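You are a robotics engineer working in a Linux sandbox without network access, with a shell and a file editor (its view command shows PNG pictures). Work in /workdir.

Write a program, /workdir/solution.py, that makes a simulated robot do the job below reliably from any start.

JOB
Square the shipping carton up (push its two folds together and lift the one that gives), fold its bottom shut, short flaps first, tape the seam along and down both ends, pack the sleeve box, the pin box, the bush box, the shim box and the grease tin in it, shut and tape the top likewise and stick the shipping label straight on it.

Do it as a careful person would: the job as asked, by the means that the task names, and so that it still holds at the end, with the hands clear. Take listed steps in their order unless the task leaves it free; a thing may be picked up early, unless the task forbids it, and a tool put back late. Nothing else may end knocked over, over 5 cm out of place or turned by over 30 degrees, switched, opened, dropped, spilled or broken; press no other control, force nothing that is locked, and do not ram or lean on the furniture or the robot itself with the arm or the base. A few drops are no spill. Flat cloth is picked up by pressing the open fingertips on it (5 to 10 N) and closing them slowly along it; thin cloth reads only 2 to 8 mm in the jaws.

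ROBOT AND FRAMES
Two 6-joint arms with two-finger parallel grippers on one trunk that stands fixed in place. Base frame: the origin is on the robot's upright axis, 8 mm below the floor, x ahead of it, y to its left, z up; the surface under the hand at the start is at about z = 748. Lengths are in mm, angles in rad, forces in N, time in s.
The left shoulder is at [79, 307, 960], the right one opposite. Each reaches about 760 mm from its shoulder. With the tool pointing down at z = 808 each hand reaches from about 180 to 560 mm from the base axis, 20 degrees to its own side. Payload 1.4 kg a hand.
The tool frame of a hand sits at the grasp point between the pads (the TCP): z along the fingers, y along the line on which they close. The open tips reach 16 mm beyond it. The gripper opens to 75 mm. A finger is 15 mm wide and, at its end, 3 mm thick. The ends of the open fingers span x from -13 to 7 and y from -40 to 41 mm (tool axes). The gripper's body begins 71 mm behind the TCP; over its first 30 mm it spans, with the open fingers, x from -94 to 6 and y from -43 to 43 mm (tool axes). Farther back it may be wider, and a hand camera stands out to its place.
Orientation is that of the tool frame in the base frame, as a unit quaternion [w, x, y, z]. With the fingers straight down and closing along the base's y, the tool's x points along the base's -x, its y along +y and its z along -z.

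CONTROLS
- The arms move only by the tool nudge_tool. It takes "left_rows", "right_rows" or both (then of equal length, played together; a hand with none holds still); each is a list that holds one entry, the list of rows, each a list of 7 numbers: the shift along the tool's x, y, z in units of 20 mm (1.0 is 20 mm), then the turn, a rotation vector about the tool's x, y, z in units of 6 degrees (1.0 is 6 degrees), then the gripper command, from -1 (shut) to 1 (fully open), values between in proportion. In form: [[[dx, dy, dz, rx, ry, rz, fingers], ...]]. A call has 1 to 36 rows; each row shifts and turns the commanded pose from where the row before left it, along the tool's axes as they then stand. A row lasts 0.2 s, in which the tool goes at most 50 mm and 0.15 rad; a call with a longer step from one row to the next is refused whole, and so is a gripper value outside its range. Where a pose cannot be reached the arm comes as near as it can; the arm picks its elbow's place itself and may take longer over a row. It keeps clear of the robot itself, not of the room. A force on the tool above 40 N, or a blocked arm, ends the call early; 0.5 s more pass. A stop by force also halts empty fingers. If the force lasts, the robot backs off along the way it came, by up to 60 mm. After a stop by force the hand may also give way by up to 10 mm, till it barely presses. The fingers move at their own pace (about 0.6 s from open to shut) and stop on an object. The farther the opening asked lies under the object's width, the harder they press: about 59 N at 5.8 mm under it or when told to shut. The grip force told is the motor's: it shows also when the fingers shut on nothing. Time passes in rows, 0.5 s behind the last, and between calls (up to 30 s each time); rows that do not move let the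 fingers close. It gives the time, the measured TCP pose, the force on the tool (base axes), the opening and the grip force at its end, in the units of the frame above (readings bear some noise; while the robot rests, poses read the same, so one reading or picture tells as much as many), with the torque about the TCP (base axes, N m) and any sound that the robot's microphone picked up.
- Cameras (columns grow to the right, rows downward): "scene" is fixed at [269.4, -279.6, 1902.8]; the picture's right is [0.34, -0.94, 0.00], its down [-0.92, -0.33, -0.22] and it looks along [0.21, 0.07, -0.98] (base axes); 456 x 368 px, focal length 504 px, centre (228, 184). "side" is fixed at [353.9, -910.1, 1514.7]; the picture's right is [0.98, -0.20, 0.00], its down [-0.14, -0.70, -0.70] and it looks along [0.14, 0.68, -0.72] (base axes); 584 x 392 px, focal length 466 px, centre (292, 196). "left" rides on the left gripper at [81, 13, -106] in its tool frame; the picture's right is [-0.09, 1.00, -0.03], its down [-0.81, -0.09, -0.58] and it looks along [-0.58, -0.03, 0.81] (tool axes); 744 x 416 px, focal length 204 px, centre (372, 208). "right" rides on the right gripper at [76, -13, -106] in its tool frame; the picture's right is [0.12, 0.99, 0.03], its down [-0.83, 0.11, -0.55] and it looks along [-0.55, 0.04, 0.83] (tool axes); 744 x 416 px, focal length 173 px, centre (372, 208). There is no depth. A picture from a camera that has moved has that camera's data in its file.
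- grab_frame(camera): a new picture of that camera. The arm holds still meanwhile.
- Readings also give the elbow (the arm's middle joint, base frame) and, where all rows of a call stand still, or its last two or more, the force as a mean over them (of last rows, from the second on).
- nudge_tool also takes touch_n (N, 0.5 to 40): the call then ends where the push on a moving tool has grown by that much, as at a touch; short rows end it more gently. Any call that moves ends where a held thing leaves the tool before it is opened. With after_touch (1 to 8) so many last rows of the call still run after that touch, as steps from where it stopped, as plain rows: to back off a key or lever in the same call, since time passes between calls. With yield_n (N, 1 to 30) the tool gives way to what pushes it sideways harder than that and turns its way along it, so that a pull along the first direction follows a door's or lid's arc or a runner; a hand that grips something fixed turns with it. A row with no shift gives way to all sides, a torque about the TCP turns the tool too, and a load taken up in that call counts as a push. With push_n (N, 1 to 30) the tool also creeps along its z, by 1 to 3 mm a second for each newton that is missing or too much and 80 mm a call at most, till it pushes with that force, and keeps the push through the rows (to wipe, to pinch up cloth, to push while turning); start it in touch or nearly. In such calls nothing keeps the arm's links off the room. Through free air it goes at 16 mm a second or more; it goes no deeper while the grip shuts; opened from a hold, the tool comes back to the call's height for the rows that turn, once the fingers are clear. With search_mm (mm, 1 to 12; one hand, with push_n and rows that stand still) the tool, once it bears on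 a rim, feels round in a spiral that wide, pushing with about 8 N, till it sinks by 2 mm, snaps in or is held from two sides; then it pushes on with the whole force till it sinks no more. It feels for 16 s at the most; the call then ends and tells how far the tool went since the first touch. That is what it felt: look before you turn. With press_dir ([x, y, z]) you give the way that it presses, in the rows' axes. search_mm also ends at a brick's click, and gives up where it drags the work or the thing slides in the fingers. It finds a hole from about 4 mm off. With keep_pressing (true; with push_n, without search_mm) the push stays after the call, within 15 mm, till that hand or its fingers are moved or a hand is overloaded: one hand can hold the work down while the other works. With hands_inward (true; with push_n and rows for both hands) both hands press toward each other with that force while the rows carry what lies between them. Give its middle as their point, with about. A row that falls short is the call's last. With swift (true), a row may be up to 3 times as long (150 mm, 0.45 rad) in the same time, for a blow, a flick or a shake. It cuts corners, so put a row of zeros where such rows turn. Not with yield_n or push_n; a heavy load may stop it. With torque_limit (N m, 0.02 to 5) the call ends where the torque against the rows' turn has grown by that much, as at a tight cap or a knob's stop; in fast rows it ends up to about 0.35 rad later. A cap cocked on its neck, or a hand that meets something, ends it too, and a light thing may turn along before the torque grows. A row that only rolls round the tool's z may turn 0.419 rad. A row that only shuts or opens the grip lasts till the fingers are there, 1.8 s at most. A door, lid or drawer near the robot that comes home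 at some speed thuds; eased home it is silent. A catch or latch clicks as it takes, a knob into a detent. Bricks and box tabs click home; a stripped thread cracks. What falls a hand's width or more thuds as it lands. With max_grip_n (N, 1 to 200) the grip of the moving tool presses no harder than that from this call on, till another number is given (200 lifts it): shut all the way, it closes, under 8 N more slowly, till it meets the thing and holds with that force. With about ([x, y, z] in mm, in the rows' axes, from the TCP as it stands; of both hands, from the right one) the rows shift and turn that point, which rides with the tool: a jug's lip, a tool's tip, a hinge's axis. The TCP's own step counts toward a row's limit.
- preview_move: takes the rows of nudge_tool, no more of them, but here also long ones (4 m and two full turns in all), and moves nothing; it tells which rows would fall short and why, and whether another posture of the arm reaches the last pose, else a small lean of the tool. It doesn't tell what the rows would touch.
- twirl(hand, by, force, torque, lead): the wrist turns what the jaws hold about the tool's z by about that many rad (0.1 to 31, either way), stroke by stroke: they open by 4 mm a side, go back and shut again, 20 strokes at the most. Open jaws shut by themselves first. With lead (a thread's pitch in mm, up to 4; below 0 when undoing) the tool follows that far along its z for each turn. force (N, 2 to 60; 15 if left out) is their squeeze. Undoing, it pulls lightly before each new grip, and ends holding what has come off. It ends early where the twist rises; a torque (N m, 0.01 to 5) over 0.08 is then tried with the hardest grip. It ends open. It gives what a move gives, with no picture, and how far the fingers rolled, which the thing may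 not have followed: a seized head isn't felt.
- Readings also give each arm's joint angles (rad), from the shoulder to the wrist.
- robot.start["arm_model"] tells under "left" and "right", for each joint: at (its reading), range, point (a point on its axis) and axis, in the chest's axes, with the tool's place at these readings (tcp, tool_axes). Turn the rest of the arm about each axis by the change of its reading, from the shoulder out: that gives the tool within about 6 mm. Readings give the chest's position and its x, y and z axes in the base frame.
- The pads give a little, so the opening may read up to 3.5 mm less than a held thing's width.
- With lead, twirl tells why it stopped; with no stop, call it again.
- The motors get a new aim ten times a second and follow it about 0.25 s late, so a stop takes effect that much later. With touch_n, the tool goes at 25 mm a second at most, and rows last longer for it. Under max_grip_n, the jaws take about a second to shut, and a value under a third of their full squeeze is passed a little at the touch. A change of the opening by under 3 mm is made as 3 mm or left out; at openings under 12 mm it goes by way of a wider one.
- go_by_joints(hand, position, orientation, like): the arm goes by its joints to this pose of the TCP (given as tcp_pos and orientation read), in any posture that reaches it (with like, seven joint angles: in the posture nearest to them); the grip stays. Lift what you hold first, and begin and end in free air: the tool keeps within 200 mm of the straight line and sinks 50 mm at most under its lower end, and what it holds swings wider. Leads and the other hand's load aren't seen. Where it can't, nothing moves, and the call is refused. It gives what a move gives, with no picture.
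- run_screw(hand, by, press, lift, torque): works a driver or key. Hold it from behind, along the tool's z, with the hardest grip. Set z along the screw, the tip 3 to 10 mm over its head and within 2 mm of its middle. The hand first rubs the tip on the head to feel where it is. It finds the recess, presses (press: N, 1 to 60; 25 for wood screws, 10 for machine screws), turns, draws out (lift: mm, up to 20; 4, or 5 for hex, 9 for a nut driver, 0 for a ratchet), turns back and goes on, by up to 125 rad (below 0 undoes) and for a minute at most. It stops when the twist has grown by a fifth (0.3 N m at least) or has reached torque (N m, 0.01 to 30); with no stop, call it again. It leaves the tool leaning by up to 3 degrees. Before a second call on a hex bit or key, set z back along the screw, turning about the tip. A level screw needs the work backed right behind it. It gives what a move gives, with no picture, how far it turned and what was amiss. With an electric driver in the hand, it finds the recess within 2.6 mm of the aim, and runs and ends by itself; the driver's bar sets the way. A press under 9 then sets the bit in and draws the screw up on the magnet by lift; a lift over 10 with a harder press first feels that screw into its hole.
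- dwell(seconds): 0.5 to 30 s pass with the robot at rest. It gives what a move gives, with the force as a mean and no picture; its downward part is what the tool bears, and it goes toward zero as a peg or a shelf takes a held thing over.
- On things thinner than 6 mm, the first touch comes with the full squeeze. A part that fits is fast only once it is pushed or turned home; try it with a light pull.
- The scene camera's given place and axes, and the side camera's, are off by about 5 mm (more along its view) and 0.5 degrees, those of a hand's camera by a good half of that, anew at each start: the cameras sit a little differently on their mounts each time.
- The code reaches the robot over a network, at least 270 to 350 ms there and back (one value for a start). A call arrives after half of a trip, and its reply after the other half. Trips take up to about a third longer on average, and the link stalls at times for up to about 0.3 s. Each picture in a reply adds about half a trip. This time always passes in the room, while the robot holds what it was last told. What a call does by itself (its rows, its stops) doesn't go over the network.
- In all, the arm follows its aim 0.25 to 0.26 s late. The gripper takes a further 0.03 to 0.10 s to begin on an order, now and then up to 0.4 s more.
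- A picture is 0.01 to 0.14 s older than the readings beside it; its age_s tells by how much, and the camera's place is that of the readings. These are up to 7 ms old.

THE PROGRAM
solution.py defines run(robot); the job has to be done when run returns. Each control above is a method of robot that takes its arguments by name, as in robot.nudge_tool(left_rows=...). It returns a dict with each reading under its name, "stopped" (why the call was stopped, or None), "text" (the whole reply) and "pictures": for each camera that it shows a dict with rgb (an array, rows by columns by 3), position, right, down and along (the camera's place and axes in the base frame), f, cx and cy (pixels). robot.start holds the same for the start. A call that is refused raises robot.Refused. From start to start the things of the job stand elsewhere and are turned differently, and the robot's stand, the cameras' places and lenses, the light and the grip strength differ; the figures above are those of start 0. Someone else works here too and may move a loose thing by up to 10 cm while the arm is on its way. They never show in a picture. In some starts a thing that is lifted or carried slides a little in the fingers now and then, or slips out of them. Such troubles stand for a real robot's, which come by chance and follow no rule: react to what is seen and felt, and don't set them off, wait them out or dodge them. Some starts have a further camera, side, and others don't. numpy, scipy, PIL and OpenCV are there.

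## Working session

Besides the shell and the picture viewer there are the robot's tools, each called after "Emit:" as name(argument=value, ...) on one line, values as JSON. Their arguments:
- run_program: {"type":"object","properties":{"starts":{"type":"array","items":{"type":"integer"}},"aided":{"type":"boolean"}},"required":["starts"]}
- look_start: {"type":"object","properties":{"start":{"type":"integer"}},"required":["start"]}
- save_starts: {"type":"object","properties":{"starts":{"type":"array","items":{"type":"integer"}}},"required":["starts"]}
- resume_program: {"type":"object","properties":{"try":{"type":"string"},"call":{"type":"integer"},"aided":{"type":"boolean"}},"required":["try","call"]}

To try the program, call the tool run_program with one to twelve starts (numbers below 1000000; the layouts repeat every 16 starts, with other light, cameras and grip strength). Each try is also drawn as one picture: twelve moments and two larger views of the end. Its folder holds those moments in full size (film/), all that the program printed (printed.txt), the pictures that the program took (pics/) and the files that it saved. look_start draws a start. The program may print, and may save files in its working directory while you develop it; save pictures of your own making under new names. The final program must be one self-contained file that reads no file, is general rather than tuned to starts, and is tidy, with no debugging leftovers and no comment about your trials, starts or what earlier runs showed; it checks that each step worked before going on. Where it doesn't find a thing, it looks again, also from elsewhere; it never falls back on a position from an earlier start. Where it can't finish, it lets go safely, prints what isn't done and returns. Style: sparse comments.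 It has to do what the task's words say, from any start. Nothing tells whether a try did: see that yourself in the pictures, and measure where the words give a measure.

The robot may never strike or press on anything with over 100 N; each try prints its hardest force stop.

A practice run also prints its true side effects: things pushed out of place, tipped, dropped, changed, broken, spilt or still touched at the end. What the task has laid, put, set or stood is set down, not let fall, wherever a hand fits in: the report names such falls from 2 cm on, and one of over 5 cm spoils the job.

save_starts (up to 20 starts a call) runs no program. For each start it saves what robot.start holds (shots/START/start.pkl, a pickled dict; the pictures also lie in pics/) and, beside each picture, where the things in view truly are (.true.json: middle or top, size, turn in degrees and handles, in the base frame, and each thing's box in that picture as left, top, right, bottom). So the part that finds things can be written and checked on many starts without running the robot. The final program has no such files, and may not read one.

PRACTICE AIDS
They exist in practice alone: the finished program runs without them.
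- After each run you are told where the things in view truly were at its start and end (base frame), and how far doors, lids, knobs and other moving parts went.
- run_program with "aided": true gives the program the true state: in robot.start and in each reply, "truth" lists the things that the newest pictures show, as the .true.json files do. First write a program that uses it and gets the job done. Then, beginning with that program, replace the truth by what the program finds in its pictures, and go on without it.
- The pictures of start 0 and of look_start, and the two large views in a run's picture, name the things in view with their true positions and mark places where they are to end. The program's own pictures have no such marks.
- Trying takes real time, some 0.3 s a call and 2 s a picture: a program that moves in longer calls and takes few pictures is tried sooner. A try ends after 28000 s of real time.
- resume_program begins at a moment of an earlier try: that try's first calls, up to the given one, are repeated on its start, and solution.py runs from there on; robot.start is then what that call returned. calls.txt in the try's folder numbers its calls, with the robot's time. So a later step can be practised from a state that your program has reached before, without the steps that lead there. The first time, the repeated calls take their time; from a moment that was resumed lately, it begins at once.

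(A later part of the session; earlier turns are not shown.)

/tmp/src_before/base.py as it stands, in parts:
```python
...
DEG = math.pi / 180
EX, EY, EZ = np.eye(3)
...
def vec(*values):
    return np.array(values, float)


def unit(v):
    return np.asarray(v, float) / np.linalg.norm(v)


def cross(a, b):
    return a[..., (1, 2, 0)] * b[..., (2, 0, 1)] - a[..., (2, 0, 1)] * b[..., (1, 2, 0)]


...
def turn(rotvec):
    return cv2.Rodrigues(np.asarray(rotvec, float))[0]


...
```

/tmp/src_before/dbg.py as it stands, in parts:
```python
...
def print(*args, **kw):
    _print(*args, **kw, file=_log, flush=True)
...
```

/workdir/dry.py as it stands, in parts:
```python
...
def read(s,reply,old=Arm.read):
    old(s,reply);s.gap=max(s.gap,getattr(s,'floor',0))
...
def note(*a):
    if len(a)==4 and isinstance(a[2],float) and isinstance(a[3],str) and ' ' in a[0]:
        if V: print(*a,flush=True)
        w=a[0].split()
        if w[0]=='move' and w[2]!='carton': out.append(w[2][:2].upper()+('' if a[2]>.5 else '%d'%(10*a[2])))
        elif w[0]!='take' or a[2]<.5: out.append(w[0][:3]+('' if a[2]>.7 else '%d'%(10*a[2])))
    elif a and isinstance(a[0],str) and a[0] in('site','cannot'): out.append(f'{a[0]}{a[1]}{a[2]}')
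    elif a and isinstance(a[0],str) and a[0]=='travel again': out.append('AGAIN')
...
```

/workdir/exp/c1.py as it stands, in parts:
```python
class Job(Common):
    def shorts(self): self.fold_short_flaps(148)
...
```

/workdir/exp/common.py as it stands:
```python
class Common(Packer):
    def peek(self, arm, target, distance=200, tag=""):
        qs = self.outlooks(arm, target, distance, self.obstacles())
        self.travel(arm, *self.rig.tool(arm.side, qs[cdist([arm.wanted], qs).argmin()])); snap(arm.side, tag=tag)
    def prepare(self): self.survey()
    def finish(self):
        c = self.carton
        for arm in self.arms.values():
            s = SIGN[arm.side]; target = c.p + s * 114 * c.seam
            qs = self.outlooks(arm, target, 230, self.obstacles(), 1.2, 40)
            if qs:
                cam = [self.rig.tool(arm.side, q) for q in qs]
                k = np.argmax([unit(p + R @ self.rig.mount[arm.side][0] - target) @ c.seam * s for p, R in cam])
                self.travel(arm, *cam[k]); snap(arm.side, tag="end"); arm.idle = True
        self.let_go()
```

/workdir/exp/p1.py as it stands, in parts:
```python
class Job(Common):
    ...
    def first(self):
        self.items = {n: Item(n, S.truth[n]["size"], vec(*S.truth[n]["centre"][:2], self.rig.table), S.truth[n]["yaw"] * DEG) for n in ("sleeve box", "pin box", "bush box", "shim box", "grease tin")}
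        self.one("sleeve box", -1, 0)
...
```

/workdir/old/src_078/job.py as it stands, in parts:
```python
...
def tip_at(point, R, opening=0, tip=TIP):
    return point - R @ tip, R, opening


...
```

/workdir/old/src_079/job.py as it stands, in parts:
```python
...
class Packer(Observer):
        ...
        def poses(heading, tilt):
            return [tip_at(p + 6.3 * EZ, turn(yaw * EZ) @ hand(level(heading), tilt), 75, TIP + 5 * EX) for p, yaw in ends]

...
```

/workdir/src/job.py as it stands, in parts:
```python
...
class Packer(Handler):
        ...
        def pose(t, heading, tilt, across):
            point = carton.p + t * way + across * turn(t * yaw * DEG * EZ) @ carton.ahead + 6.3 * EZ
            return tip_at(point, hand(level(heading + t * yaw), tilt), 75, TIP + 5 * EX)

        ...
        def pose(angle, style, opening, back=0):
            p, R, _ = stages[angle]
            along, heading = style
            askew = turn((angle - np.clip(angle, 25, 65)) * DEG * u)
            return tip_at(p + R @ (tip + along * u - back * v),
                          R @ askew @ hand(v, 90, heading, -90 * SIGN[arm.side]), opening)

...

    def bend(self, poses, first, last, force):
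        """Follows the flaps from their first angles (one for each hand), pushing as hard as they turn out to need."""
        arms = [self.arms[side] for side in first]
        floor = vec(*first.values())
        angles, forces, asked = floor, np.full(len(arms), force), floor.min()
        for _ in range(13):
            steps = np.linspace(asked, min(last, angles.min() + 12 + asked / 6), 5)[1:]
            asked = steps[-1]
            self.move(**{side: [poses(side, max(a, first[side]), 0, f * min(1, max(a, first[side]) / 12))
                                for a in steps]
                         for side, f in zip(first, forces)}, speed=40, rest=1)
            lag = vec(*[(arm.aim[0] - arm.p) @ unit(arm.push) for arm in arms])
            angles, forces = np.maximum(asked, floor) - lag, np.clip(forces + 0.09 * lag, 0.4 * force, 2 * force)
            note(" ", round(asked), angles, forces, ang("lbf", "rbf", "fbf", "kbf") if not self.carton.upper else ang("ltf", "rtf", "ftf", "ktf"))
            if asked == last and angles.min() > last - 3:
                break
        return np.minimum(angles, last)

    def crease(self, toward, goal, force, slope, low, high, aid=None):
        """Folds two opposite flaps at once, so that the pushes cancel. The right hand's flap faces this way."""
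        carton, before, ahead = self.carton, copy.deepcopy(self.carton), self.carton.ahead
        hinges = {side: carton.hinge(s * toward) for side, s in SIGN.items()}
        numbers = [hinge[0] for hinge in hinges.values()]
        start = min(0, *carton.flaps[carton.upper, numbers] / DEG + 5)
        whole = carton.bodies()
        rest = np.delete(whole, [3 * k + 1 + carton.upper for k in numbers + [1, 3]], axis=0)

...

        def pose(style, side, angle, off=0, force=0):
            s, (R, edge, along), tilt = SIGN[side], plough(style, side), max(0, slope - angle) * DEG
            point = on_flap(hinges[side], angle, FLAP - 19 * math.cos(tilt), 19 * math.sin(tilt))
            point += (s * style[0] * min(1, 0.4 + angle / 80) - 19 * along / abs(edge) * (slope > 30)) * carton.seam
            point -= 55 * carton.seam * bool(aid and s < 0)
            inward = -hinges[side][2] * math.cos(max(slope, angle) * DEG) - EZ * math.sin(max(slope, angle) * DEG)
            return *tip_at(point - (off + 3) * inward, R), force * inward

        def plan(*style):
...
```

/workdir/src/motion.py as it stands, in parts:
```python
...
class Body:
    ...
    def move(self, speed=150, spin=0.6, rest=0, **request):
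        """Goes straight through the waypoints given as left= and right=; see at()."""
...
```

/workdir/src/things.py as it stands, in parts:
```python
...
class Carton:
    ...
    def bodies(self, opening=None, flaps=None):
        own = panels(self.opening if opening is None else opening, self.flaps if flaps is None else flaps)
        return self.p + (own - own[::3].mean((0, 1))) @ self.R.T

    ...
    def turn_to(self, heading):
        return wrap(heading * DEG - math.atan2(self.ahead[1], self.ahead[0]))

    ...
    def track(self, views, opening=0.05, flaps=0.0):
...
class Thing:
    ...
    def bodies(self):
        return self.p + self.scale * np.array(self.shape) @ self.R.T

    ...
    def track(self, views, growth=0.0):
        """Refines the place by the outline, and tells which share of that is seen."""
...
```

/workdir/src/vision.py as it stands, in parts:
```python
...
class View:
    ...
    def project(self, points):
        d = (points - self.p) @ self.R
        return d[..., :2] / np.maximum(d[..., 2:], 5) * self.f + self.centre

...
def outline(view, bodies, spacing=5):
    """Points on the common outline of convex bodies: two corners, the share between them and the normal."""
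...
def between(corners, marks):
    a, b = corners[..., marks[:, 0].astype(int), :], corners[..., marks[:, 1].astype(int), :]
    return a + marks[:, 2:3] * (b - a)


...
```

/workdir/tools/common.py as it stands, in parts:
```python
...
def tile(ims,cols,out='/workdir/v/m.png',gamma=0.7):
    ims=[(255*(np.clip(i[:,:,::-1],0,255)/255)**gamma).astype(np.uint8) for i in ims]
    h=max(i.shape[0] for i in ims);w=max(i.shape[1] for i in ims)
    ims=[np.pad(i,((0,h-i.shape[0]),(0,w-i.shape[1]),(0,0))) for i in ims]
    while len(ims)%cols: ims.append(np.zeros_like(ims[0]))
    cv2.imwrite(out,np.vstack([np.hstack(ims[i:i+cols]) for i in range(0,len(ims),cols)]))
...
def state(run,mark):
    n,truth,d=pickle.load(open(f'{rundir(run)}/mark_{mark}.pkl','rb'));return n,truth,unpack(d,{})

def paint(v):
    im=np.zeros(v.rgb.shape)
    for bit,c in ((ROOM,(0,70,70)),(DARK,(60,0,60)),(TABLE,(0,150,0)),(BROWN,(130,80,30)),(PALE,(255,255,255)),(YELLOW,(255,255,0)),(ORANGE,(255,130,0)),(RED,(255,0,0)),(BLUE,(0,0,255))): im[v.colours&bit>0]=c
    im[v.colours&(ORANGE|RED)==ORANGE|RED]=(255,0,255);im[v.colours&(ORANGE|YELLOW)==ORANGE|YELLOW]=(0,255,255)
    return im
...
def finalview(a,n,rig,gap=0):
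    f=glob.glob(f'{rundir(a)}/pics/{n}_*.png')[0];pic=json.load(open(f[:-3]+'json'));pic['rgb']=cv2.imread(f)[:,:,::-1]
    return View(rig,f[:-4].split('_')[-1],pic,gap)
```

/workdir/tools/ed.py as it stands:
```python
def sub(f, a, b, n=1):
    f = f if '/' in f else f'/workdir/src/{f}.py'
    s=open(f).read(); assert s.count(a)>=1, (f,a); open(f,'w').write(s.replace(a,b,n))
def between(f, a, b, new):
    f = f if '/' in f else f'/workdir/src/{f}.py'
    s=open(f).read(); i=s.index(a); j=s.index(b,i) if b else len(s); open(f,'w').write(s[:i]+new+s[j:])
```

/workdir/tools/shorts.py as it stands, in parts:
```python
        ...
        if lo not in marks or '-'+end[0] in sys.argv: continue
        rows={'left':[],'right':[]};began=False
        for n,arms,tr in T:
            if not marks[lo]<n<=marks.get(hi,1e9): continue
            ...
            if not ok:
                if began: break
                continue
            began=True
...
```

```bash
cd /workdir && cat src/vision.py | sed -n 95,274p; grep -n "watch" runs/107_start210/log.txt | cut -c1-200
```

```text
        self.weight = gravity(name, self.joints)
        self.p, self.R = rig.eye(self, rig.state)

    def mask(self, bodies):
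        filled = np.zeros(self.light.shape, np.uint8)
        for body in bodies:
            cv2.fillConvexPoly(filled, cv2.convexHull(np.rint(self.project(body)).astype(np.int32)), 1)
        return filled > 0

    def past_hand(self):
        (p, R), finger = self.rig.tool(self.name, self.joints), FINGER_CORNERS + self.opening / 2 * EY
        parts = finger, finger * (1, -1, 1), block(vec(-97, -43, -95), 100 * EX, 86 * EY, 28 * EZ)
        return ~self.mask(p + part @ R.T for part in parts)

    def tints_of(self, points):
        pixels = self.project(points)
        index = tuple(np.rint(pixels[self.shows(pixels)]).astype(int).T[::-1])
        return self.tint[index][self.past_hand()[index] * self.light[index] > 30]

    def colours(self):
        """The colours that each pixel may have, as bits."""
        white, card, table = self.rig.tints[self.name]
        step, tint = abs(card - white), self.tint - white
        hue, strength, lit = np.angle(tint, deg=True), np.abs(tint) / step, self.light > 22
        green = (np.abs(self.tint - table) < np.minimum(0.36 * step, np.abs(tint))) & lit
        usual = np.median(self.light[green] if green.mean() > 0.02 else self.light)
        shaded = np.minimum(np.abs(tint - 1.15 * (card - white) - 0.7 * (table - white)),
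                            np.abs(tint - 1.55 * (card - white)))
        brown = (np.abs(self.tint - card) < 0.5 * step) | (shaded < 0.4 * step) & (self.light < 0.8 * usual)
        tests = [brown & lit, green, (tint.real < -0.33 * step) & lit | green,
                 (strength < 0.42) & (self.light > usual) & ~green,
                 (strength < 0.8) & (self.light < 0.75 * usual) & ~green,
                 (np.abs(hue + 84) < 19) & (strength > 1.55), (np.abs(hue + 44) < 25) & (strength > 1.7),
                 (np.abs(hue + 1) < 32) & (strength > 1.2) & ~brown, (np.abs(hue - 135) < 27) & (strength > 1)]
        return sum(test.astype(np.uint16) << k for k, test in enumerate(tests)) * self.past_hand()

    def colours_at(self, pixels):
        index = np.clip(np.rint(pixels), 0, np.array(self.light.shape[::-1]) - 1).astype(int)
        return self.colours[index[..., 1], index[..., 0]] * self.shows(pixels, 0)

    def project(self, points):
        d = (points - self.p) @ self.R
        return d[..., :2] / np.maximum(d[..., 2:], 5) * self.f + self.centre

    def shows(self, pixels, border=2):
        return ((pixels >= border) & (pixels < np.array(self.rgb.shape[1::-1]) - 1 - border)).all(-1)

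    def sample(self, pixels):
        pixels = pixels.astype(np.float32)
        return cv2.remap(self.rgb, pixels[..., 0], pixels[..., 1], cv2.INTER_LINEAR, borderMode=cv2.BORDER_CONSTANT)


def level_grid(centre, reach, cell):
    steps = np.arange(-(reach // cell), reach // cell + 1) * cell
    return centre + steps[None, :, None] * EX + steps[:, None, None] * EY


def evidence(views, points, inside, outside, doubt=1):
    """From 1 where the views show these points in one kind of colour, to -1 for the other."""
    colours = np.array([view.colours_at(view.project(points)) for view in views])
    pro = (colours & inside > 0).sum(0)
    contra = doubt * ((colours & outside > 0) & (colours & inside == 0)).sum(0)
    return ((pro - contra) / (pro + contra + 0.3)).astype(np.float32)


def match(field, grid, bodies, yaws, allowed=True):
    """The score, place and yaw at which the bodies' footprint stands out best from a field on a level grid."""
    cell = grid[0, 1, 0] - grid[0, 0, 0]
    half = int(max(np.linalg.norm(body[:, :2], axis=1).max() for body in bodies) / cell) + 5
    results = []
    for yaw in yaws:
        inner = np.zeros((2 * half + 1,) * 2, np.uint8)
        for body in bodies:
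            corners = np.rint((body @ turn(yaw * EZ).T)[:, :2] / cell + half)
            cv2.fillConvexPoly(inner, cv2.convexHull(corners.astype(np.int32)), 1)
        ring = cv2.dilate(inner, np.ones((7, 7), np.uint8)) - inner
        scores = cv2.filter2D(field, -1, (2 * inner / inner.sum() - ring / ring.sum()) / 3,
                              borderType=cv2.BORDER_CONSTANT)
        best = np.unravel_index(np.where(allowed, scores, -1).argmax(), scores.shape)
        results.append((scores[best], *grid[best][:2], yaw))
    return max(results)


def outline(view, bodies, spacing=5):
    """Points on the common outline of convex bodies: two corners, the share between them and the normal."""
    found, hulls, first = [], [], 0
    for body in bodies:
        pixels = view.project(body)
        depth = (body - view.p) @ view.R[:, 2]
        a = cv2.convexHull(pixels.astype(np.float32), returnPoints=False)[:, 0]
        b = np.roll(a, -1)
        length = np.linalg.norm(pixels[b] - pixels[a], axis=1) + 1e-9
        normals = (pixels[b] - pixels[a])[:, ::-1] * (1, -1) / length[:, None]
        hulls.append((normals, (normals * pixels[a]).sum(1)))
        for i, j, count, normal in zip(a, b, np.minimum(length / spacing + 0.5, 40).astype(int), normals):
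            if min(depth[i], depth[j]) > 5:
                found += [(first + i, first + j, (k + 0.5) / count, *normal) for k in range(count)]
        first += len(body)
    found = np.array(found).reshape(-1, 5)
    pixels = view.project(between(np.vstack(bodies), found)) + vec(0.05, 5)[:, None, None] * found[:, 3:]
    keep = view.shows(pixels[0], 3)
    for normals, distances in hulls:
        keep &= (pixels @ normals.T - distances).max(2).min(0) > 0
    return found[keep]


def between(corners, marks):
    a, b = corners[..., marks[:, 0].astype(int), :], corners[..., marks[:, 1].astype(int), :]
    return a + marks[:, 2:3] * (b - a)


def find_edges(view, pixels, normals, reach, rim):
    """How far along each normal the nearest fitting edge lies, and whether there is one."""
    steps = np.arange(-math.ceil(reach) - 3, math.ceil(reach) + 3.1, 0.5)
    lines = pixels[:, None] + steps[:, None] * normals[:, None]
    colours, kinds = view.sample(lines), view.colours_at(lines)
    inner, outer = colours[:, :-12], colours[:, 12:]
    slope = ((colours[:, 4:-8] - colours[:, 8:-4]) * (inner - outer)).sum(2)
    slope /= np.linalg.norm(inner - outer, axis=2) + 1
    peak = (kinds[:, 1:-13] & rim[0] > 0) & (kinds[:, 13:-1] & rim[1] > 0) & (kinds[:, 13:-1] & rim[0] == 0)
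    peak &= (slope[:, 1:-1] >= slope[:, :-2]) & (slope[:, 1:-1] > slope[:, 2:])
    best = (peak * slope[:, 1:-1] / (1 + (steps[7:-7] / reach) ** 2)).argmax(1)
    rows = np.arange(len(pixels))
    before, top, after = (slope[rows, best + k] for k in range(3))
    return steps[best + 7] + 0.25 * (before - after) / np.minimum(before - 2 * top + after, -1e-3), peak[rows, best]


def fit(views, shape, guess, spread, rim, reaches, learn=False):
    """Fits the parameters of a shape, and with learn the rig's, to its outline; gives them and the share seen."""
    rig, guess = views[0].rig, np.asarray(guess, float)
    size, fixed = len(guess), len(rig.state)
    start = np.r_[rig.state, guess, np.zeros(6 * len(views))]
    prior = np.diag(np.r_[np.full(fixed, 1e-3), spread, VIEW_SLACK * len(views)] ** -2.0)
    if learn:
        prior[:fixed, :fixed] = rig.weight
    x, own = start.copy(), slice(fixed, fixed + size)
    for reach in reaches:
        table = x[fixed - 1] * EZ
        bodies = [body + table for body in shape(x[own])]
        corners = np.vstack(bodies)
        motion = np.array([0 * corners + EZ] + [(np.vstack(shape(x[own] + d)) + table - corners) / 1e-4
                                                for d in 1e-4 * np.eye(size)])
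        systems, seen, expected = [], 0, 1
        for k, view in enumerate(views):
            free = fixed + size + 6 * k + np.arange(6)
            part = np.arange(fixed)[rig.PART[view.name] if learn else slice(0)]
            p, R = rig.eye(view, x)
            nudged = [rig.eye(view, x[:fixed] + 1e-5 * (np.arange(fixed) == i)) for i in part]
            twists = np.reshape([np.r_[p2 - p, (R2 @ R.T)[(2, 0, 1), (1, 2, 0)]] for p2, R2 in nudged], (-1, 6)) / 1e-5
            view.p, view.R = p + x[free[:3]], turn(x[free[3:]]) @ R
            marks = outline(view, bodies)
            if not len(marks):
                continue
            pixels = view.project(between(corners, marks))
            sides = view.colours_at(pixels + vec(-3, 3)[:, None, None] * marks[:, 3:])
            expected += 0.2 * len(marks) + 0.8 * (sides & (rim[0] | rim[1]) > 0).all(0).sum()
            miss, found = find_edges(view, pixels, marks[:, 3:], reach, rim)
            marks, miss = marks[found], miss[found]
            seen += np.sum(np.abs(miss) < 1.2)
            arm = between(corners, marks) - view.p
            d = arm @ view.R
            pull = np.c_[marks[:, 3:], -(marks[:, 3:] * d[:, :2]).sum(1) / d[:, 2]] * view.f / d[:, 2:] @ view.R.T
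            by_eye = -np.c_[pull, np.cross(arm, pull)]
            J = np.c_[by_eye @ twists.T, (between(motion, marks) * pull).sum(2).T, by_eye]
            systems.append((np.r_[part, fixed - 1:fixed + size, free], J, miss))
        step = np.zeros(len(x))
        for scale in (reach, reach / 2, reach / 4, reach / 5):
            H, g = prior.copy(), prior @ (start - x)
            for index, J, miss in systems:
                weight = 1 / (1 + ((miss - J @ step[index]) / scale) ** 2) / max(0.7, reach / 5) ** 2
                H[np.ix_(index, index)] += J.T * weight @ J
                g[index] += J.T @ (weight * miss)
            step = np.linalg.solve(H, g)
        x += step
    if learn:
        rig.state, rig.weight = x[:fixed], np.linalg.inv(np.linalg.inv(H)[:fixed, :fixed])
    for view in views:
        view.p, view.R = rig.eye(view, rig.state)
    return x[own], seen / expected
35:watch [ 433.7 -180.8  780.9] [  5. -13.] 0.8 29.6 [-0.  0.  0.  0.] [0.88, 0.85, 0.85, 0.85, 0.87, 0.27] w=29.0 in [420, -107, 815, -110] tilt 0
44:watch [ 458.6 -117.   818.8] [1.4 0.8] -0.3 92.1 [-0. -0. -0.  0.] [0.85, 0.82, 0.04, 0.05, 0.19, 0.81] w=92.2 in [422, -107, 815, -111] tilt 0
50:watch [ 412.1 -184.5  864.7] [-7.9  0.5] 1.7 88.7 [ 1.  0. -1. -0.] [0.86, 0.81] w=89.0 in [416, -185, 902, -83] tilt 90
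61:watch [ 410.1 -182.   864.7] [-2.   2.5] -0.1 88.5 [-0. 88.  1. 88.] [0.8, 0.77, 0.11] w=88.3 in [414, -183, 902, -83] tilt 90
69:watch [ 408.6 -177.8  864.7] [-1.5  4.2] 0.2 92.6 [50. 88. 51. 88.] [0.89, 0.86, 0.51] w=92.4 in [414, -184, 902, -82] tilt 90
73:watch [ 452.2 -212.5  864.7] [0.2 2.5] -0.6 91.2 [50. 88. 51. 88.] [0.86, 0.83, 0.83] w=91.1 in [457, -217, 902, -51] tilt 90
100:watch [ 450.1 -212.2  864.7] [-2.2  0.4] 0.0 90.3 [90. 90. 90. 90.] [0.84, 0.8, 0.76] w=90.1 in [455, -215, 902, -51] tilt 90
104:watch [ 440.2 -201.1  864.7] [ 0.2 -1.1] -0.5 89.7 [90. 90. 90. 90.] [0.84, 0.81, 0.81] w=90.1 in [443, -203, 902, -82] tilt 90
107:watch [ 474.9 -195.3  818.8] [1.  1.4] 0.3 90.2 [90. 90. 90. 90.] [0.9, 0.86, 0.67] w=90.1 in [520, -194, 815, -82] tilt 180
112:watch [ 413.4 -187.2  790.1] [-6.6 -2.2] 0.2 90.1 [ 2. -1.  2. -0.] [0.57, 0.65] w=90.1 in [417, -190, 744, -72] tilt 90
178:watch [ 414.  -186.5  790.1] [0.5 0.6] -0.3 90.3 [1. 2. 1. 0.] [0.75, 0.73] w=90.1 in [417, -190, 744, -72] tilt 90
188:watch [ 414.6 -186.2  790.1] [0.6 0.4] 0.2 90.2 [ 1. 60.  0. 60.] [0.83, 0.76, 0.67] w=90.1 in [417, -190, 744, -72] tilt 90
203:watch [ 412.4 -188.   790.1] [-2.2 -1.9] -0.3 90.2 [51. 86. 50. 88.] [0.92, 0.89, 0.58] w=90.1 in [417, -190, 744, -72] tilt 90
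207:watch [ 450.1 -212.4  790.1] [-1.9  2.6] -0.3 90.2 [51. 86. 50. 88.] [0.89, 0.86, 0.86] w=90.1 in [454, -215, 744, -51] tilt 90
236:watch [ 450.5 -212.2  790.1] [0.4 0.2] -0.0 90.0 [92. 90. 89. 90.] [0.86, 0.83, 0.7] w=90.1 in [454, -215, 744, -51] tilt 90
```

```bash
cd /workdir && cat > /tmp/a.py <<'E'
exec(open('/workdir/tools/common.py').read())
J=state('107:210','pack')[2];rig=J.rig
ims=[]
for pair in ((366,368),(567,570)):
    views=[finalview('105:210',n,rig) for n in pair]
    for dy in (0,10,-10):
        c=copy.deepcopy(J.carton);c.p=c.p+dy*EY;c.flaps[1]=0
        s=c.track(views,flaps=np.array([[0],[0.15]]));print(pair,dy,c.p,round(c.turn_to(0)/DEG,1),round(c.opening/DEG,1),c.flaps[1]/DEG,round(s,2))
        if dy==0: keep=c
    for v in views:
        o=np.clip(v.rgb*1.6,0,255).astype(np.uint8).copy();b=keep.bodies()
        for x in v.project(between(np.vstack(b),outline(v,b))): cv2.circle(o,tuple(np.round(x).astype(int)),0,(0,0,255),-1)
        ctr=v.project(keep.p).astype(int);x0=np.clip(ctr[0]-130,0,744-260);y0=np.clip(ctr[1]-110,0,416-220)
        ims+=[cv2.resize(a[y0:y0+220,x0:x0+260].astype(np.uint8),None,fx=1.7,fy=1.7,interpolation=cv2.INTER_NEAREST) for a in (o,paint(v))]
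tile(ims,4)
E
OMP_NUM_THREADS=1 python3 /tmp/a.py
```

```text
(366, 368) 0 [ 412.7 -179.9  790.1] -15.8 93.2 [-0.7  0.   2.4 -2.1] 0.61
(366, 368) 10 [ 412.6 -179.3  790.1] -15.8 93.3 [-0.7  0.   2.4 -1.9] 0.61
(366, 368) -10 [ 412.7 -179.9  790.1] -15.9 93.3 [-0.7  0.   2.3 -2.1] 0.63
(567, 570) 0 [ 414.2 -177.2  790.1] -15.7 92.2 [-0.4 -4.3  0.2 -1.5] 0.72
(567, 570) 10 [ 414.2 -177.2  790.1] -15.7 92.2 [-0.4 -4.7  0.4 -1.6] 0.72
(567, 570) -10 [ 414.2 -177.2  790.1] -15.7 92.2 [-0.4 -5.4  0.3 -1.5] 0.71
```

View /workdir/v/m.png

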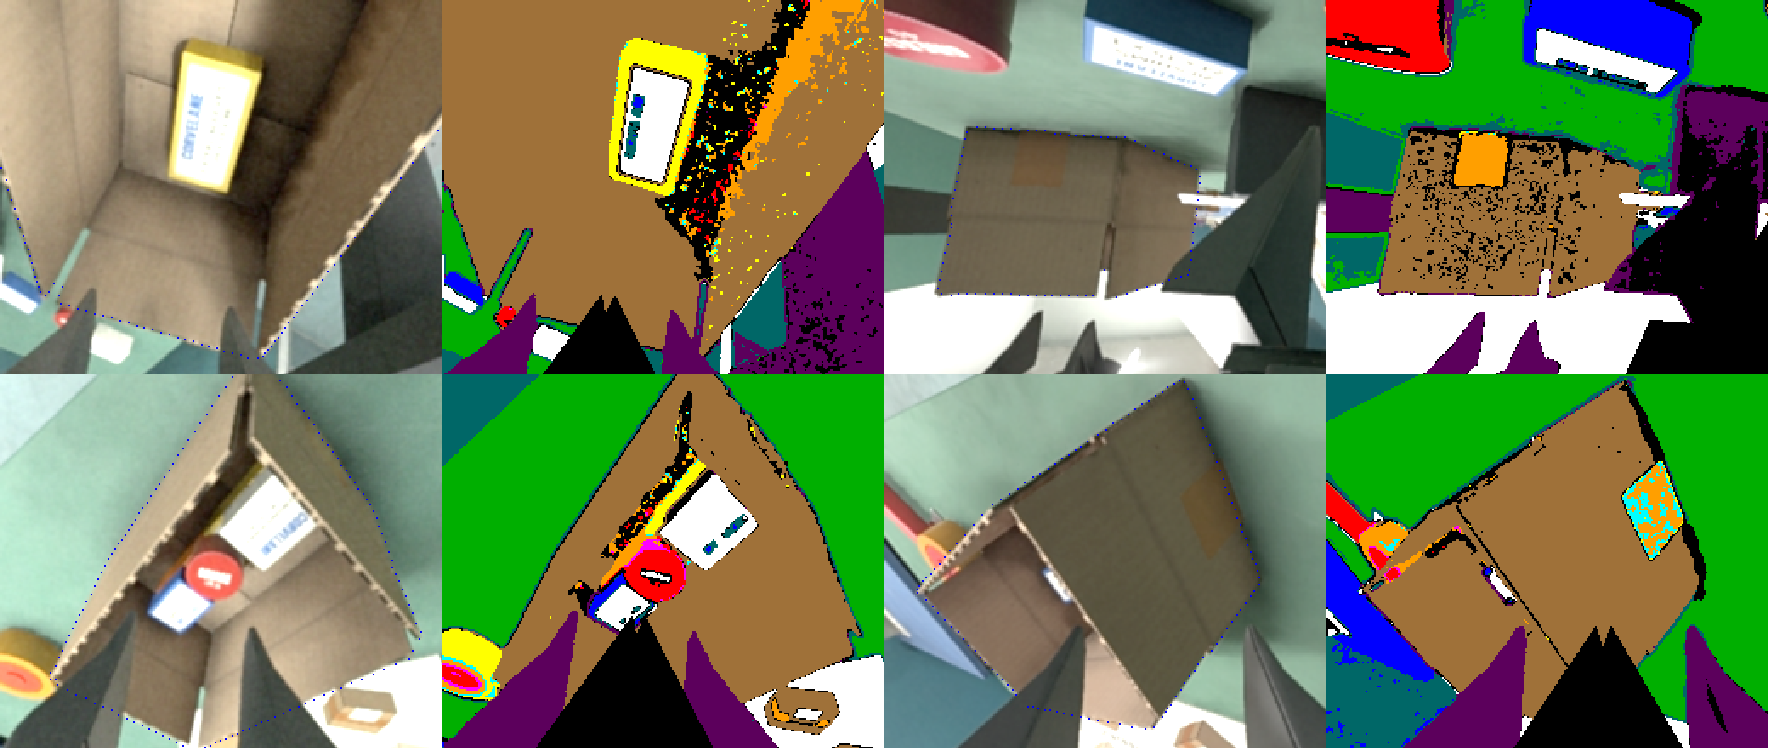

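```bash
cd /workdir && OMP_NUM_THREADS=1 tools/shorts.py 107:210 107:213 104:104 104:5001 104:5007 102:83 -t | cut -c1-190; cat > /tmp/a.py <<'E'
exec(open('/workdir/tools/common.py').read())
J=state('107:210','pack')[2];rig=J.rig
views=[finalview('105:210',n,rig) for n in (592,594)]
for r,l in ((60,60),(0,0),(60,0),(0,60),(60,15),(15,60)):
    c=copy.deepcopy(J.carton);c.p=c.p+8*EY;c.opening=92*DEG;c.flaps[1]=vec(0,r,0,l)*DEG
    s=c.track(views,flaps=np.array([[0],[0.15]]));print(r,l,c.p,round(c.turn_to(0)/DEG,1),round(c.opening/DEG,1),c.flaps[1]/DEG,round(s,2))
ims=[v.rgb for v in views];tile(ims,2)
E
OMP_NUM_THREADS=1 python3 /tmp/a.py
```

```text
107:210 b l 14:-1/-1/3.8 26:1/-5/3.7 41:0/-5/3.8 60:-4/-6/3.8 83:-6/-7/3.5 109:-3/-8/2.9 141:-7/3/2.7 150:-2/3/2.2 150:-3/4/2.2
107:210 b r 14:-0/-0/3.8 26:1/-3/3.8 41:0/-3/3.9 60:-1/-4/3.9 83:0/-4/3.8 109:-5/-8/3.8 141:-4/-0/3.4 150:-4/1/3.0 150:-4/1/3.0
107:213 b l 14:-0/-1/3.8 26:0/-4/3.8 42:-1/-5/3.8 62:-5/-7/3.7 85:-6/-9/3.3 109:-3/-7/2.8 142:-4/3/2.5 150:-3/3/2.2 150:-2/2/2.2
107:213 b r 14:-2/0/3.8 26:-1/-0/3.7 42:-2/-1/3.5 62:-1/-1/3.4 85:3/-5/3.3 109:-3/-8/3.5 142:-2/0/3.3 150:-3/2/3.2 150:-3/1/3.2
104:104 b l 14:-0/-1/3.8 26:2/-4/3.8 40:1/-5/4.0 57:-2/-6/4.1 76:-4/-7/3.9 99:-8/-8/3.5 134:-8/3/2.8 150:-2/3/2.2 150:-2/3/2.2
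104:104 b r 14:-1/-2/3.8 26:3/-3/3.7 40:1/-5/3.9 57:2/-6/4.0 76:2/-6/4.2 99:-7/-9/4.4 134:-9/1/3.8 150:-5/0/3.0 150:-5/0/3.0
104:5001 b l 14:-2/-1/3.8 26:2/-5/3.6 41:-0/-5/3.8 60:-5/-5/3.7 84:-4/-6/3.3 109:-2/-9/3.0 140:-5/2/2.8 150:-2/2/2.4 150:-2/2/2.4
104:5001 b r 14:-0/-1/3.8 26:1/-2/3.8 41:-1/-4/3.8 60:-2/-4/3.8 84:2/-6/3.6 109:-4/-9/3.8 140:-4/0/3.4 150:-3/1/3.0 150:-3/1/3.0
104:5007 b l 14:-0/-1/3.8 26:1/-5/3.8 42:-0/-6/3.9 60:-5/-6/3.8 84:-2/-8/3.4 110:-4/-4/3.3 144:-6/3/2.9 150:-3/2/2.4 150:-3/2/2.4
104:5007 b r 14:-1/-1/3.8 26:-1/-1/3.7 42:0/-2/3.6 60:-1/-2/3.7 84:-1/-5/3.6 110:-4/-9/3.5 144:-3/1/3.2 150:-2/2/2.9 150:-2/2/2.9
102:83 b l 14:-2/-3/3.8 26:1/-5/3.6 42:0/-5/3.7 59:1/-6/3.7 80:0/-5/3.8 102:-6/-8/3.8 135:-8/1/3.3 150:-5/4/2.6 150:-5/4/2.6
102:83 b r 14:-0/-0/3.8 26:-0/-0/3.8 42:1/-1/3.8 59:0/-3/3.9 80:4/-5/3.9 102:-4/-8/4.3 135:-7/-1/3.9 150:-4/0/3.4 150:-5/-0/3.4
60 60 [ 418.7 -195.5  790.1] -15.7 91.7 [ 0.7 59.9  0.3 60. ] 0.73
0 0 [ 418.6 -195.6  790.1] -15.7 91.8 [ 0.7  7.9  0.6 14.3] 0.73
60 0 [ 418.6 -195.4  790.1] -15.8 91.8 [ 0.3 60.   0.3 13.6] 0.79
0 60 [ 418.7 -195.6  790.1] -15.7 91.7 [ 1.   7.9  0.7 60. ] 0.66
60 15 [ 418.6 -195.4  790.1] -15.8 91.8 [ 0.3 60.   0.3 13.8] 0.81
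15 60 [ 418.7 -195.5  790.1] -15.7 91.7 [ 0.7 15.   0.6 60. ] 0.67
```

View /workdir/v/m.png

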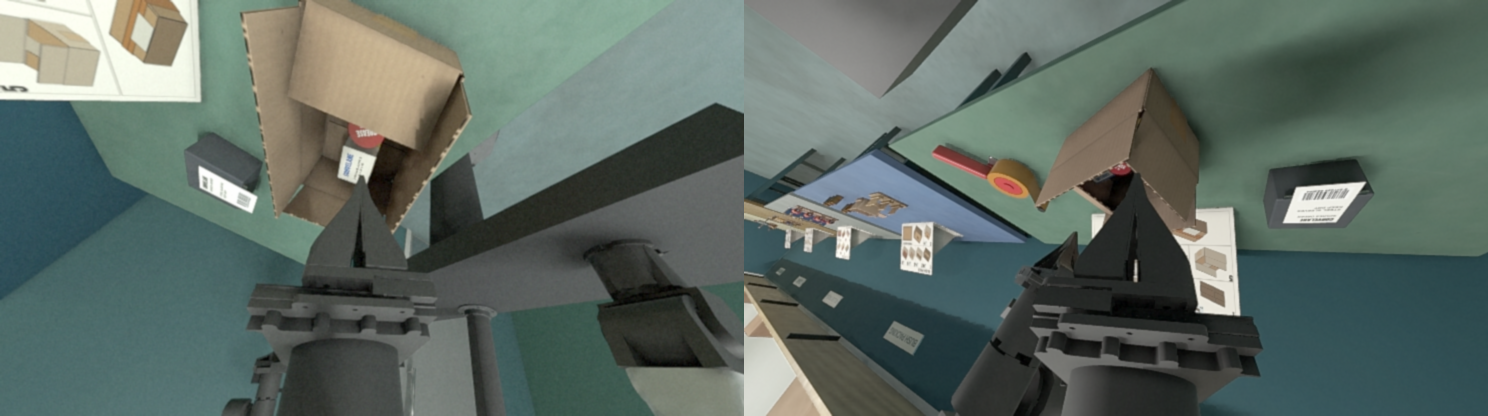

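```bash
cd /workdir && cp src/job.py /tmp/job_before108.py && python3 - <<'E'
exec(open('/workdir/tools/ed.py').read())
between('job','    def bend(self, poses, first, last, force):','    def crease(self','''    def bend(self, poses, first, last, force):
        """Follows the flaps from their first angles (one for each hand), pushing as hard as they turn out to need,
        and keeps the fingertips from sliding to the creases."""
        arms = [self.arms[side] for side in first]
        floor = vec(*first.values())
        angles, forces, spans, asked = floor, np.full(len(arms), force), 0 * floor, floor.min()
        for _ in range(13):
            steps = np.linspace(asked, min(last, angles.min() + 12 + asked / 6), 5)[1:]
            asked = steps[-1]
            self.move(**{side: [poses(side, a, 0, f * min(1, a / 12), span) for a in np.maximum(steps, first[side])]
                         for side, f, span in zip(first, forces, spans)}, speed=40, rest=1)
            outward = {side: poses(side, asked, span=1)[0] - poses(side, asked)[0] for side in first}
            lag, slid = np.transpose([(unit(arm.push), outward[arm.side]) @ (arm.aim[0] - arm.p) for arm in arms])
            angles, forces = np.maximum(asked, floor) - lag, np.clip(forces + 0.09 * lag, 0.4 * force, 2 * force)
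            note(" ", round(asked), angles, forces, slid - spans, ang("lbf", "rbf", "fbf", "kbf") if not self.carton.upper else ang("ltf", "rtf", "ftf", "ktf"))
            if asked == last and angles.min() > last - 3 or (slid - spans).max() > 32:
                break
            spans = np.clip(slid - 5, 0, 22)
        return np.clip(angles, 0, last)

''')
sub('job','''        def pose(style, side, angle, off=0, force=0):''','''        def pose(style, side, angle, off=0, force=0, span=0):''')
sub('job','''            inward = -hinges[side][2] * math.cos(max(slope, angle) * DEG) - EZ * math.sin(max(slope, angle) * DEG)
            return *tip_at(point - (off + 3) * inward, R), force * inward
''','''            slant = turn(max(slope, angle) * DEG * cross(hinges[side][2], EZ))
            inward = -slant @ hinges[side][2]
            return *tip_at(point - (off + 3) * inward + span * slant @ EZ, R), force * inward
''')
E
sed -n '/def crease/,/def hold_down/p' src/job.py | tail -36; python3 -c "
exec(open('/workdir/src/base.py').read())
o=vec(0,1,0);print(-turn(30*DEG*cross(o,EZ))@o, turn(30*DEG*cross(o,EZ))@EZ)"; grep -n "def vec" -A2 src/base.py; grep -B12 -A1 "^watch.*\[5[0-9]\. 8" runs/107_start210/log.txt | cut -c1-150 | head -50
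```

```text
                                       (rest, 55, 0)):
                yield blocks, {side: pose(style, side, angle, off) for side in SIGN}
            for up in (0, 70) if aid else ():
                yield (), {"left": pose(style, "left", aid), "right": self.bar(up)}

        def touch(*sides):
            for side in sides:
                self.travel(self.arms[side], *poses(side, start, 20)[:3])
            self.move(**{side: poses(side, start, 8) for side in sides}, speed=40)
            self.settle(*[self.arms[side] for side in sides])
            self.move(**{side: poses(side, 0) for side in sides}, speed=20)

        poses = functools.partial(pose, self.arrange(plan, low, high, "fold the flaps"))
        if aid:
            away = self.hold_down(numbers[0], aid, [poses("left", 0, 20), poses("left", aid)])
            touch("left")
            self.bend(poses, {"left": 0}, aid, force)
            carton.flaps[carton.upper, numbers[0]] = aid * DEG
            self.go(self.right, at(push=NO_PUSH), away, speed=70)
            note("away", ang("ltf", "rtf", "ftf", "ktf"))
            touch("right")
        else:
            touch("left", "right")
        reached = self.bend(poses, {"left": aid or 0, "right": 0}, goal, force)
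        self.robot.dwell(seconds=4)
        back = np.linspace(goal, 0.6 * goal - 15, 6)
        self.move(**{side: [poses(side, a, 0, force * max(0, 1 - k / 3)) for k, a in enumerate(back)]
                     + [poses(side, back[-1], 25)] for side in SIGN}, speed=50)
        self.left.idle = self.right.idle = True
        doubts = np.zeros((2, 4))
        carton.flaps[carton.upper, numbers], doubts[carton.upper] = 0.59 * reached * DEG, 0.15
        self.watch(before, flaps=doubts)
        stayed = np.linalg.norm(carton.p - before.p) < 30 and carton.seam @ before.seam > math.cos(0.25)
        return stayed and carton.flaps[carton.upper, numbers].min() > (0.59 * goal - 14) * DEG

    def hold_down(self, number, angle, helpers):
[ 0.        -0.8660254 -0.5      ] [ 0.        -0.5        0.8660254]
46:def vec(*values):
47-    return np.array(values, float)
48-
  83 [88.7 82.7] [2.9 3.8] lbf=85.1 rbf=78.4 fbf=-0.0 kbf=0.6 in [416, -185, 902, -83] tilt 90
  109 [111.  113.1] [2.7 3.4] lbf=111.4 rbf=111.4 fbf=-0.0 kbf=0.6 in [416, -185, 902, -83] tilt 90
  141 [147.3 145.3] [2.2 3. ] lbf=146.4 rbf=144.3 fbf=-0.0 kbf=? in [416, -185, 902, -83] tilt 90
  150 [151.9 153.5] [2.  2.7] lbf=151.5 rbf=152.0 fbf=-0.0 kbf=? in [416, -185, 902, -83] tilt 90
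watch [ 410.1 -182.   864.7] [-2.   2.5] -0.1 88.5 [-0. 88.  1. 88.] [0.8, 0.77, 0.11] w=88.3 in [414, -183, 902, -83] tilt 90
fold the flaps [ 19.1  39.8  48.   57.6  10.   47.7 -10.5] 0.76 
  12 [20.  13.3] [4.5 5.1] lbf=91.6 rbf=91.2 fbf=10.7 kbf=13.3 in [413, -182, 902, -82] tilt 90
  27 [27.6 25.5] [4.5 5.2] lbf=91.5 rbf=91.2 fbf=23.6 kbf=21.4 in [413, -182, 902, -82] tilt 90
  42 [46.2 41.1] [4.1 5.3] lbf=91.5 rbf=91.2 fbf=39.3 kbf=40.5 in [412, -184, 902, -82] tilt 90
  60 [57.6 59.2] [4.3 5.4] lbf=91.5 rbf=91.2 fbf=58.2 kbf=53.2 in [412, -184, 902, -82] tilt 90
  80 [67. 76.] [5.4 5.7] lbf=91.5 rbf=91.2 fbf=72.1 kbf=60.4 in [414, -184, 902, -82] tilt 90
  90 [94.7 93.2] [5.  5.5] lbf=91.5 rbf=91.2 fbf=87.4 kbf=90.3 in [414, -184, 902, -82] tilt 90
watch [ 408.6 -177.8  864.7] [-1.5  4.2] 0.2 92.6 [50. 88. 51. 88.] [0.89, 0.86, 0.51] w=92.4 in [414, -184, 902, -82] tilt 90
== shut call 190 t 449 
move the carton [79.3  0.   5.  44.6 32.3  1.7  0.4] 0.91 
w=91.4 in [456, -217, 903, -51] tilt 90 [-0.6  0.6  1.6] [-7.4  2.9 -3.4]
watch [ 452.2 -212.5  864.7] [0.2 2.5] -0.6 91.2 [50. 88. 51. 88.] [0.86, 0.83, 0.83] w=91.1 in [457, -217, 902, -51] tilt 90
take the tape gun [180.] 1.0 
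--
bar [ 0.8 -4.2 -8. ] ltf=101.9 rtf=? ftf=-0.0 ktf=1.2 in [417, -190, 744, -72] tilt 90
  12 [14.9] [4.9] ltf=102.7 rtf=? ftf=11.4 ktf=1.2 in [417, -190, 744, -72] tilt 90
  29 [30.3] [4.8] ltf=102.8 rtf=? ftf=27.5 ktf=1.2 in [417, -190, 744, -72] tilt 90
  38 [41.6] [4.5] ltf=102.8 rtf=? ftf=38.3 ktf=1.2 in [417, -190, 744, -72] tilt 90
away ltf=85.5 rtf=86.0 ftf=38.8 ktf=1.2 in [417, -190, 744, -72] tilt 90
  12 [44.6 13.4] [4.6 5.1] ltf=85.8 rtf=86.2 ftf=40.5 ktf=12.6 in [417, -190, 744, -72] tilt 90
  27 [44.6 27. ] [4.  5.1] ltf=85.8 rtf=86.2 ftf=40.8 ktf=26.5 in [417, -190, 744, -72] tilt 90
  44 [45.1 44.6] [3.9 5. ] ltf=86.5 rtf=86.4 ftf=42.3 ktf=43.8 in [417, -190, 744, -72] tilt 90
  64 [64.  64.5] [3.9 5. ] ltf=88.1 rtf=87.9 ftf=59.1 ktf=64.3 in [417, -190, 744, -72] tilt 90
  87 [79.3 86.9] [4.5 4.9] ltf=89.3 rtf=89.2 ftf=75.1 ktf=82.9 in [417, -190, 744, -72] tilt 90
  90 [84.7 91.6] [5.  4.8] ltf=89.5 rtf=89.5 ftf=80.0 ktf=87.5 in [417, -190, 744, -72] tilt 90
  90 [91.4 91.9] [4.9 4.6] ltf=89.6 rtf=89.6 ftf=89.1 ktf=88.1 in [417, -190, 744, -72] tilt 90
watch [ 412.4 -188.   790.1] [-2.2 -1.9] -0.3 90.2 [51. 86. 50. 88.] [0.92, 0.89, 0.58] w=90.1 in [417, -190, 744, -72] tilt 90
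== shut2 call 570 t 1307 
move the carton [75.   0.  27.  49.3 30.   0.   0. ] 0.6 0.60 0l ball[88, -14, -120]@[268, -18, 769] | 0.60 1l ball[88, -14, -120]@[290, 27, 769] | 0.
w=90.1 in [454, -214, 744, -51] tilt 90 [-3.   1.9  1.3] [-8.7  4.5 -1.2]
watch [ 450.1 -212.4  790.1] [-1.9  2.6] -0.3 90.2 [51. 86. 50. 88.] [0.89, 0.86, 0.86] w=90.1 in [454, -215, 744, -51] tilt 90
take the tape gun [180.] 1.0 
```

```bash
cd /workdir && python3 - <<'E'
s=open('tools/shorts.py').read()
s=s.replace("began=False\n","began=False;skip='-L' in sys.argv\n",1).replace("                if began: break\n","                if began and skip: began=skip=False;rows={'left':[],'right':[]}\n                if began: break\n")
open('tools/shorts.py','w').write(s)
E
OMP_NUM_THREADS=1 tools/shorts.py 107:210 107:213 104:104 104:5001 104:5007 -L | cut -c1-190
```

```text
107:210 b l 58:-8/0/5.2 58:-0/-4/4.5 58:-4/0/4.5 60:3/-0/4.1 80:13/-5/4.3 90:-5/-2/5.4 90:-4/-2/5.4
107:210 b r 58:-1/0/5.2 58:2/-1/5.1 58:1/-0/5.2 60:1/-1/5.3 80:4/-2/5.4 90:-3/-2/5.7 90:-4/-2/5.7
107:210 t l 58:-3/4/5.2 58:-1/4/4.9 58:-4/5/4.8
107:210 t r nan:-9/nan/5.0 nan:-9/nan/5.0 nan:-9/nan/5.0
107:213 b l 58:-7/1/5.2 58:-0/-1/4.6 58:-6/2/4.6 58:1/2/4.1 77:12/-1/4.1 90:-3/1/5.2 90:-3/1/4.9 90:-3/1/4.9
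107:213 b r 58:-1/1/5.2 58:5/-3/5.1 58:1/-0/5.6 58:-1/1/5.6 77:3/-1/5.6 90:-3/-3/5.8 90:-3/-2/5.5 90:-3/-3/5.5
107:213 t l 58:-5/1/5.2 58:2/-3/4.8 58:-2/-0/5.0
107:213 t r nan:-4/nan/5.0 nan:-4/nan/5.0 nan:-4/nan/5.0
104:104 b l 58:-7/-1/5.2 58:-1/-4/4.5 58:-5/-1/4.5 60:0/-1/4.0 82:11/-7/4.0 90:0/-6/4.9 90:-2/-5/4.9
104:104 b r 58:0/1/5.2 58:1/0/5.2 58:0/-0/5.3 60:-3/-1/5.3 82:5/-3/5.0 90:-3/-5/5.4 90:-3/-5/5.4
104:104 t l 58:-1/-1/5.2 58:-4/0/5.1 58:-8/1/4.7
104:104 t r nan:-7/nan/5.0 nan:-7/nan/5.0 nan:-7/nan/5.0
104:5001 b l 58:-9/0/5.2 58:-1/-3/4.4 58:-3/-0/4.3 60:2/2/4.1 81:14/-4/4.2 90:-5/1/5.5 90:-5/1/5.5
104:5001 b r 58:-2/-1/5.2 58:3/-5/5.0 58:-0/-3/5.3 60:-1/-4/5.3 81:5/-7/5.2 90:-4/-7/5.6 90:-5/-7/5.6
104:5001 t l 58:-5/1/5.2 58:3/-1/4.8 58:-1/2/5.1
104:5001 t r nan:-6/nan/5.0 nan:-7/nan/5.0 nan:-7/nan/5.0
104:5007 b l 58:-5/-1/5.2 58:-0/-2/4.7 58:-7/1/4.7 62:4/-1/4.2 80:14/-5/4.5 90:-4/-2/5.8 90:-4/-2/5.8
104:5007 b r 58:-2/1/5.2 58:2/-2/5.0 58:-0/-1/5.2 62:2/-1/5.2 80:3/-4/5.3 90:-3/-4/5.6 90:-4/-3/5.6
104:5007 t l 58:-3/-1/5.2 58:-1/-1/5.0 58:4/-1/4.9 58:3/-1/5.3
104:5007 t r nan:9/nan/5.0 nan:10/nan/5.0 nan:9/nan/5.0 nan:9/nan/5.0<string>:51: RuntimeWarning: invalid value encountered in divide
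```

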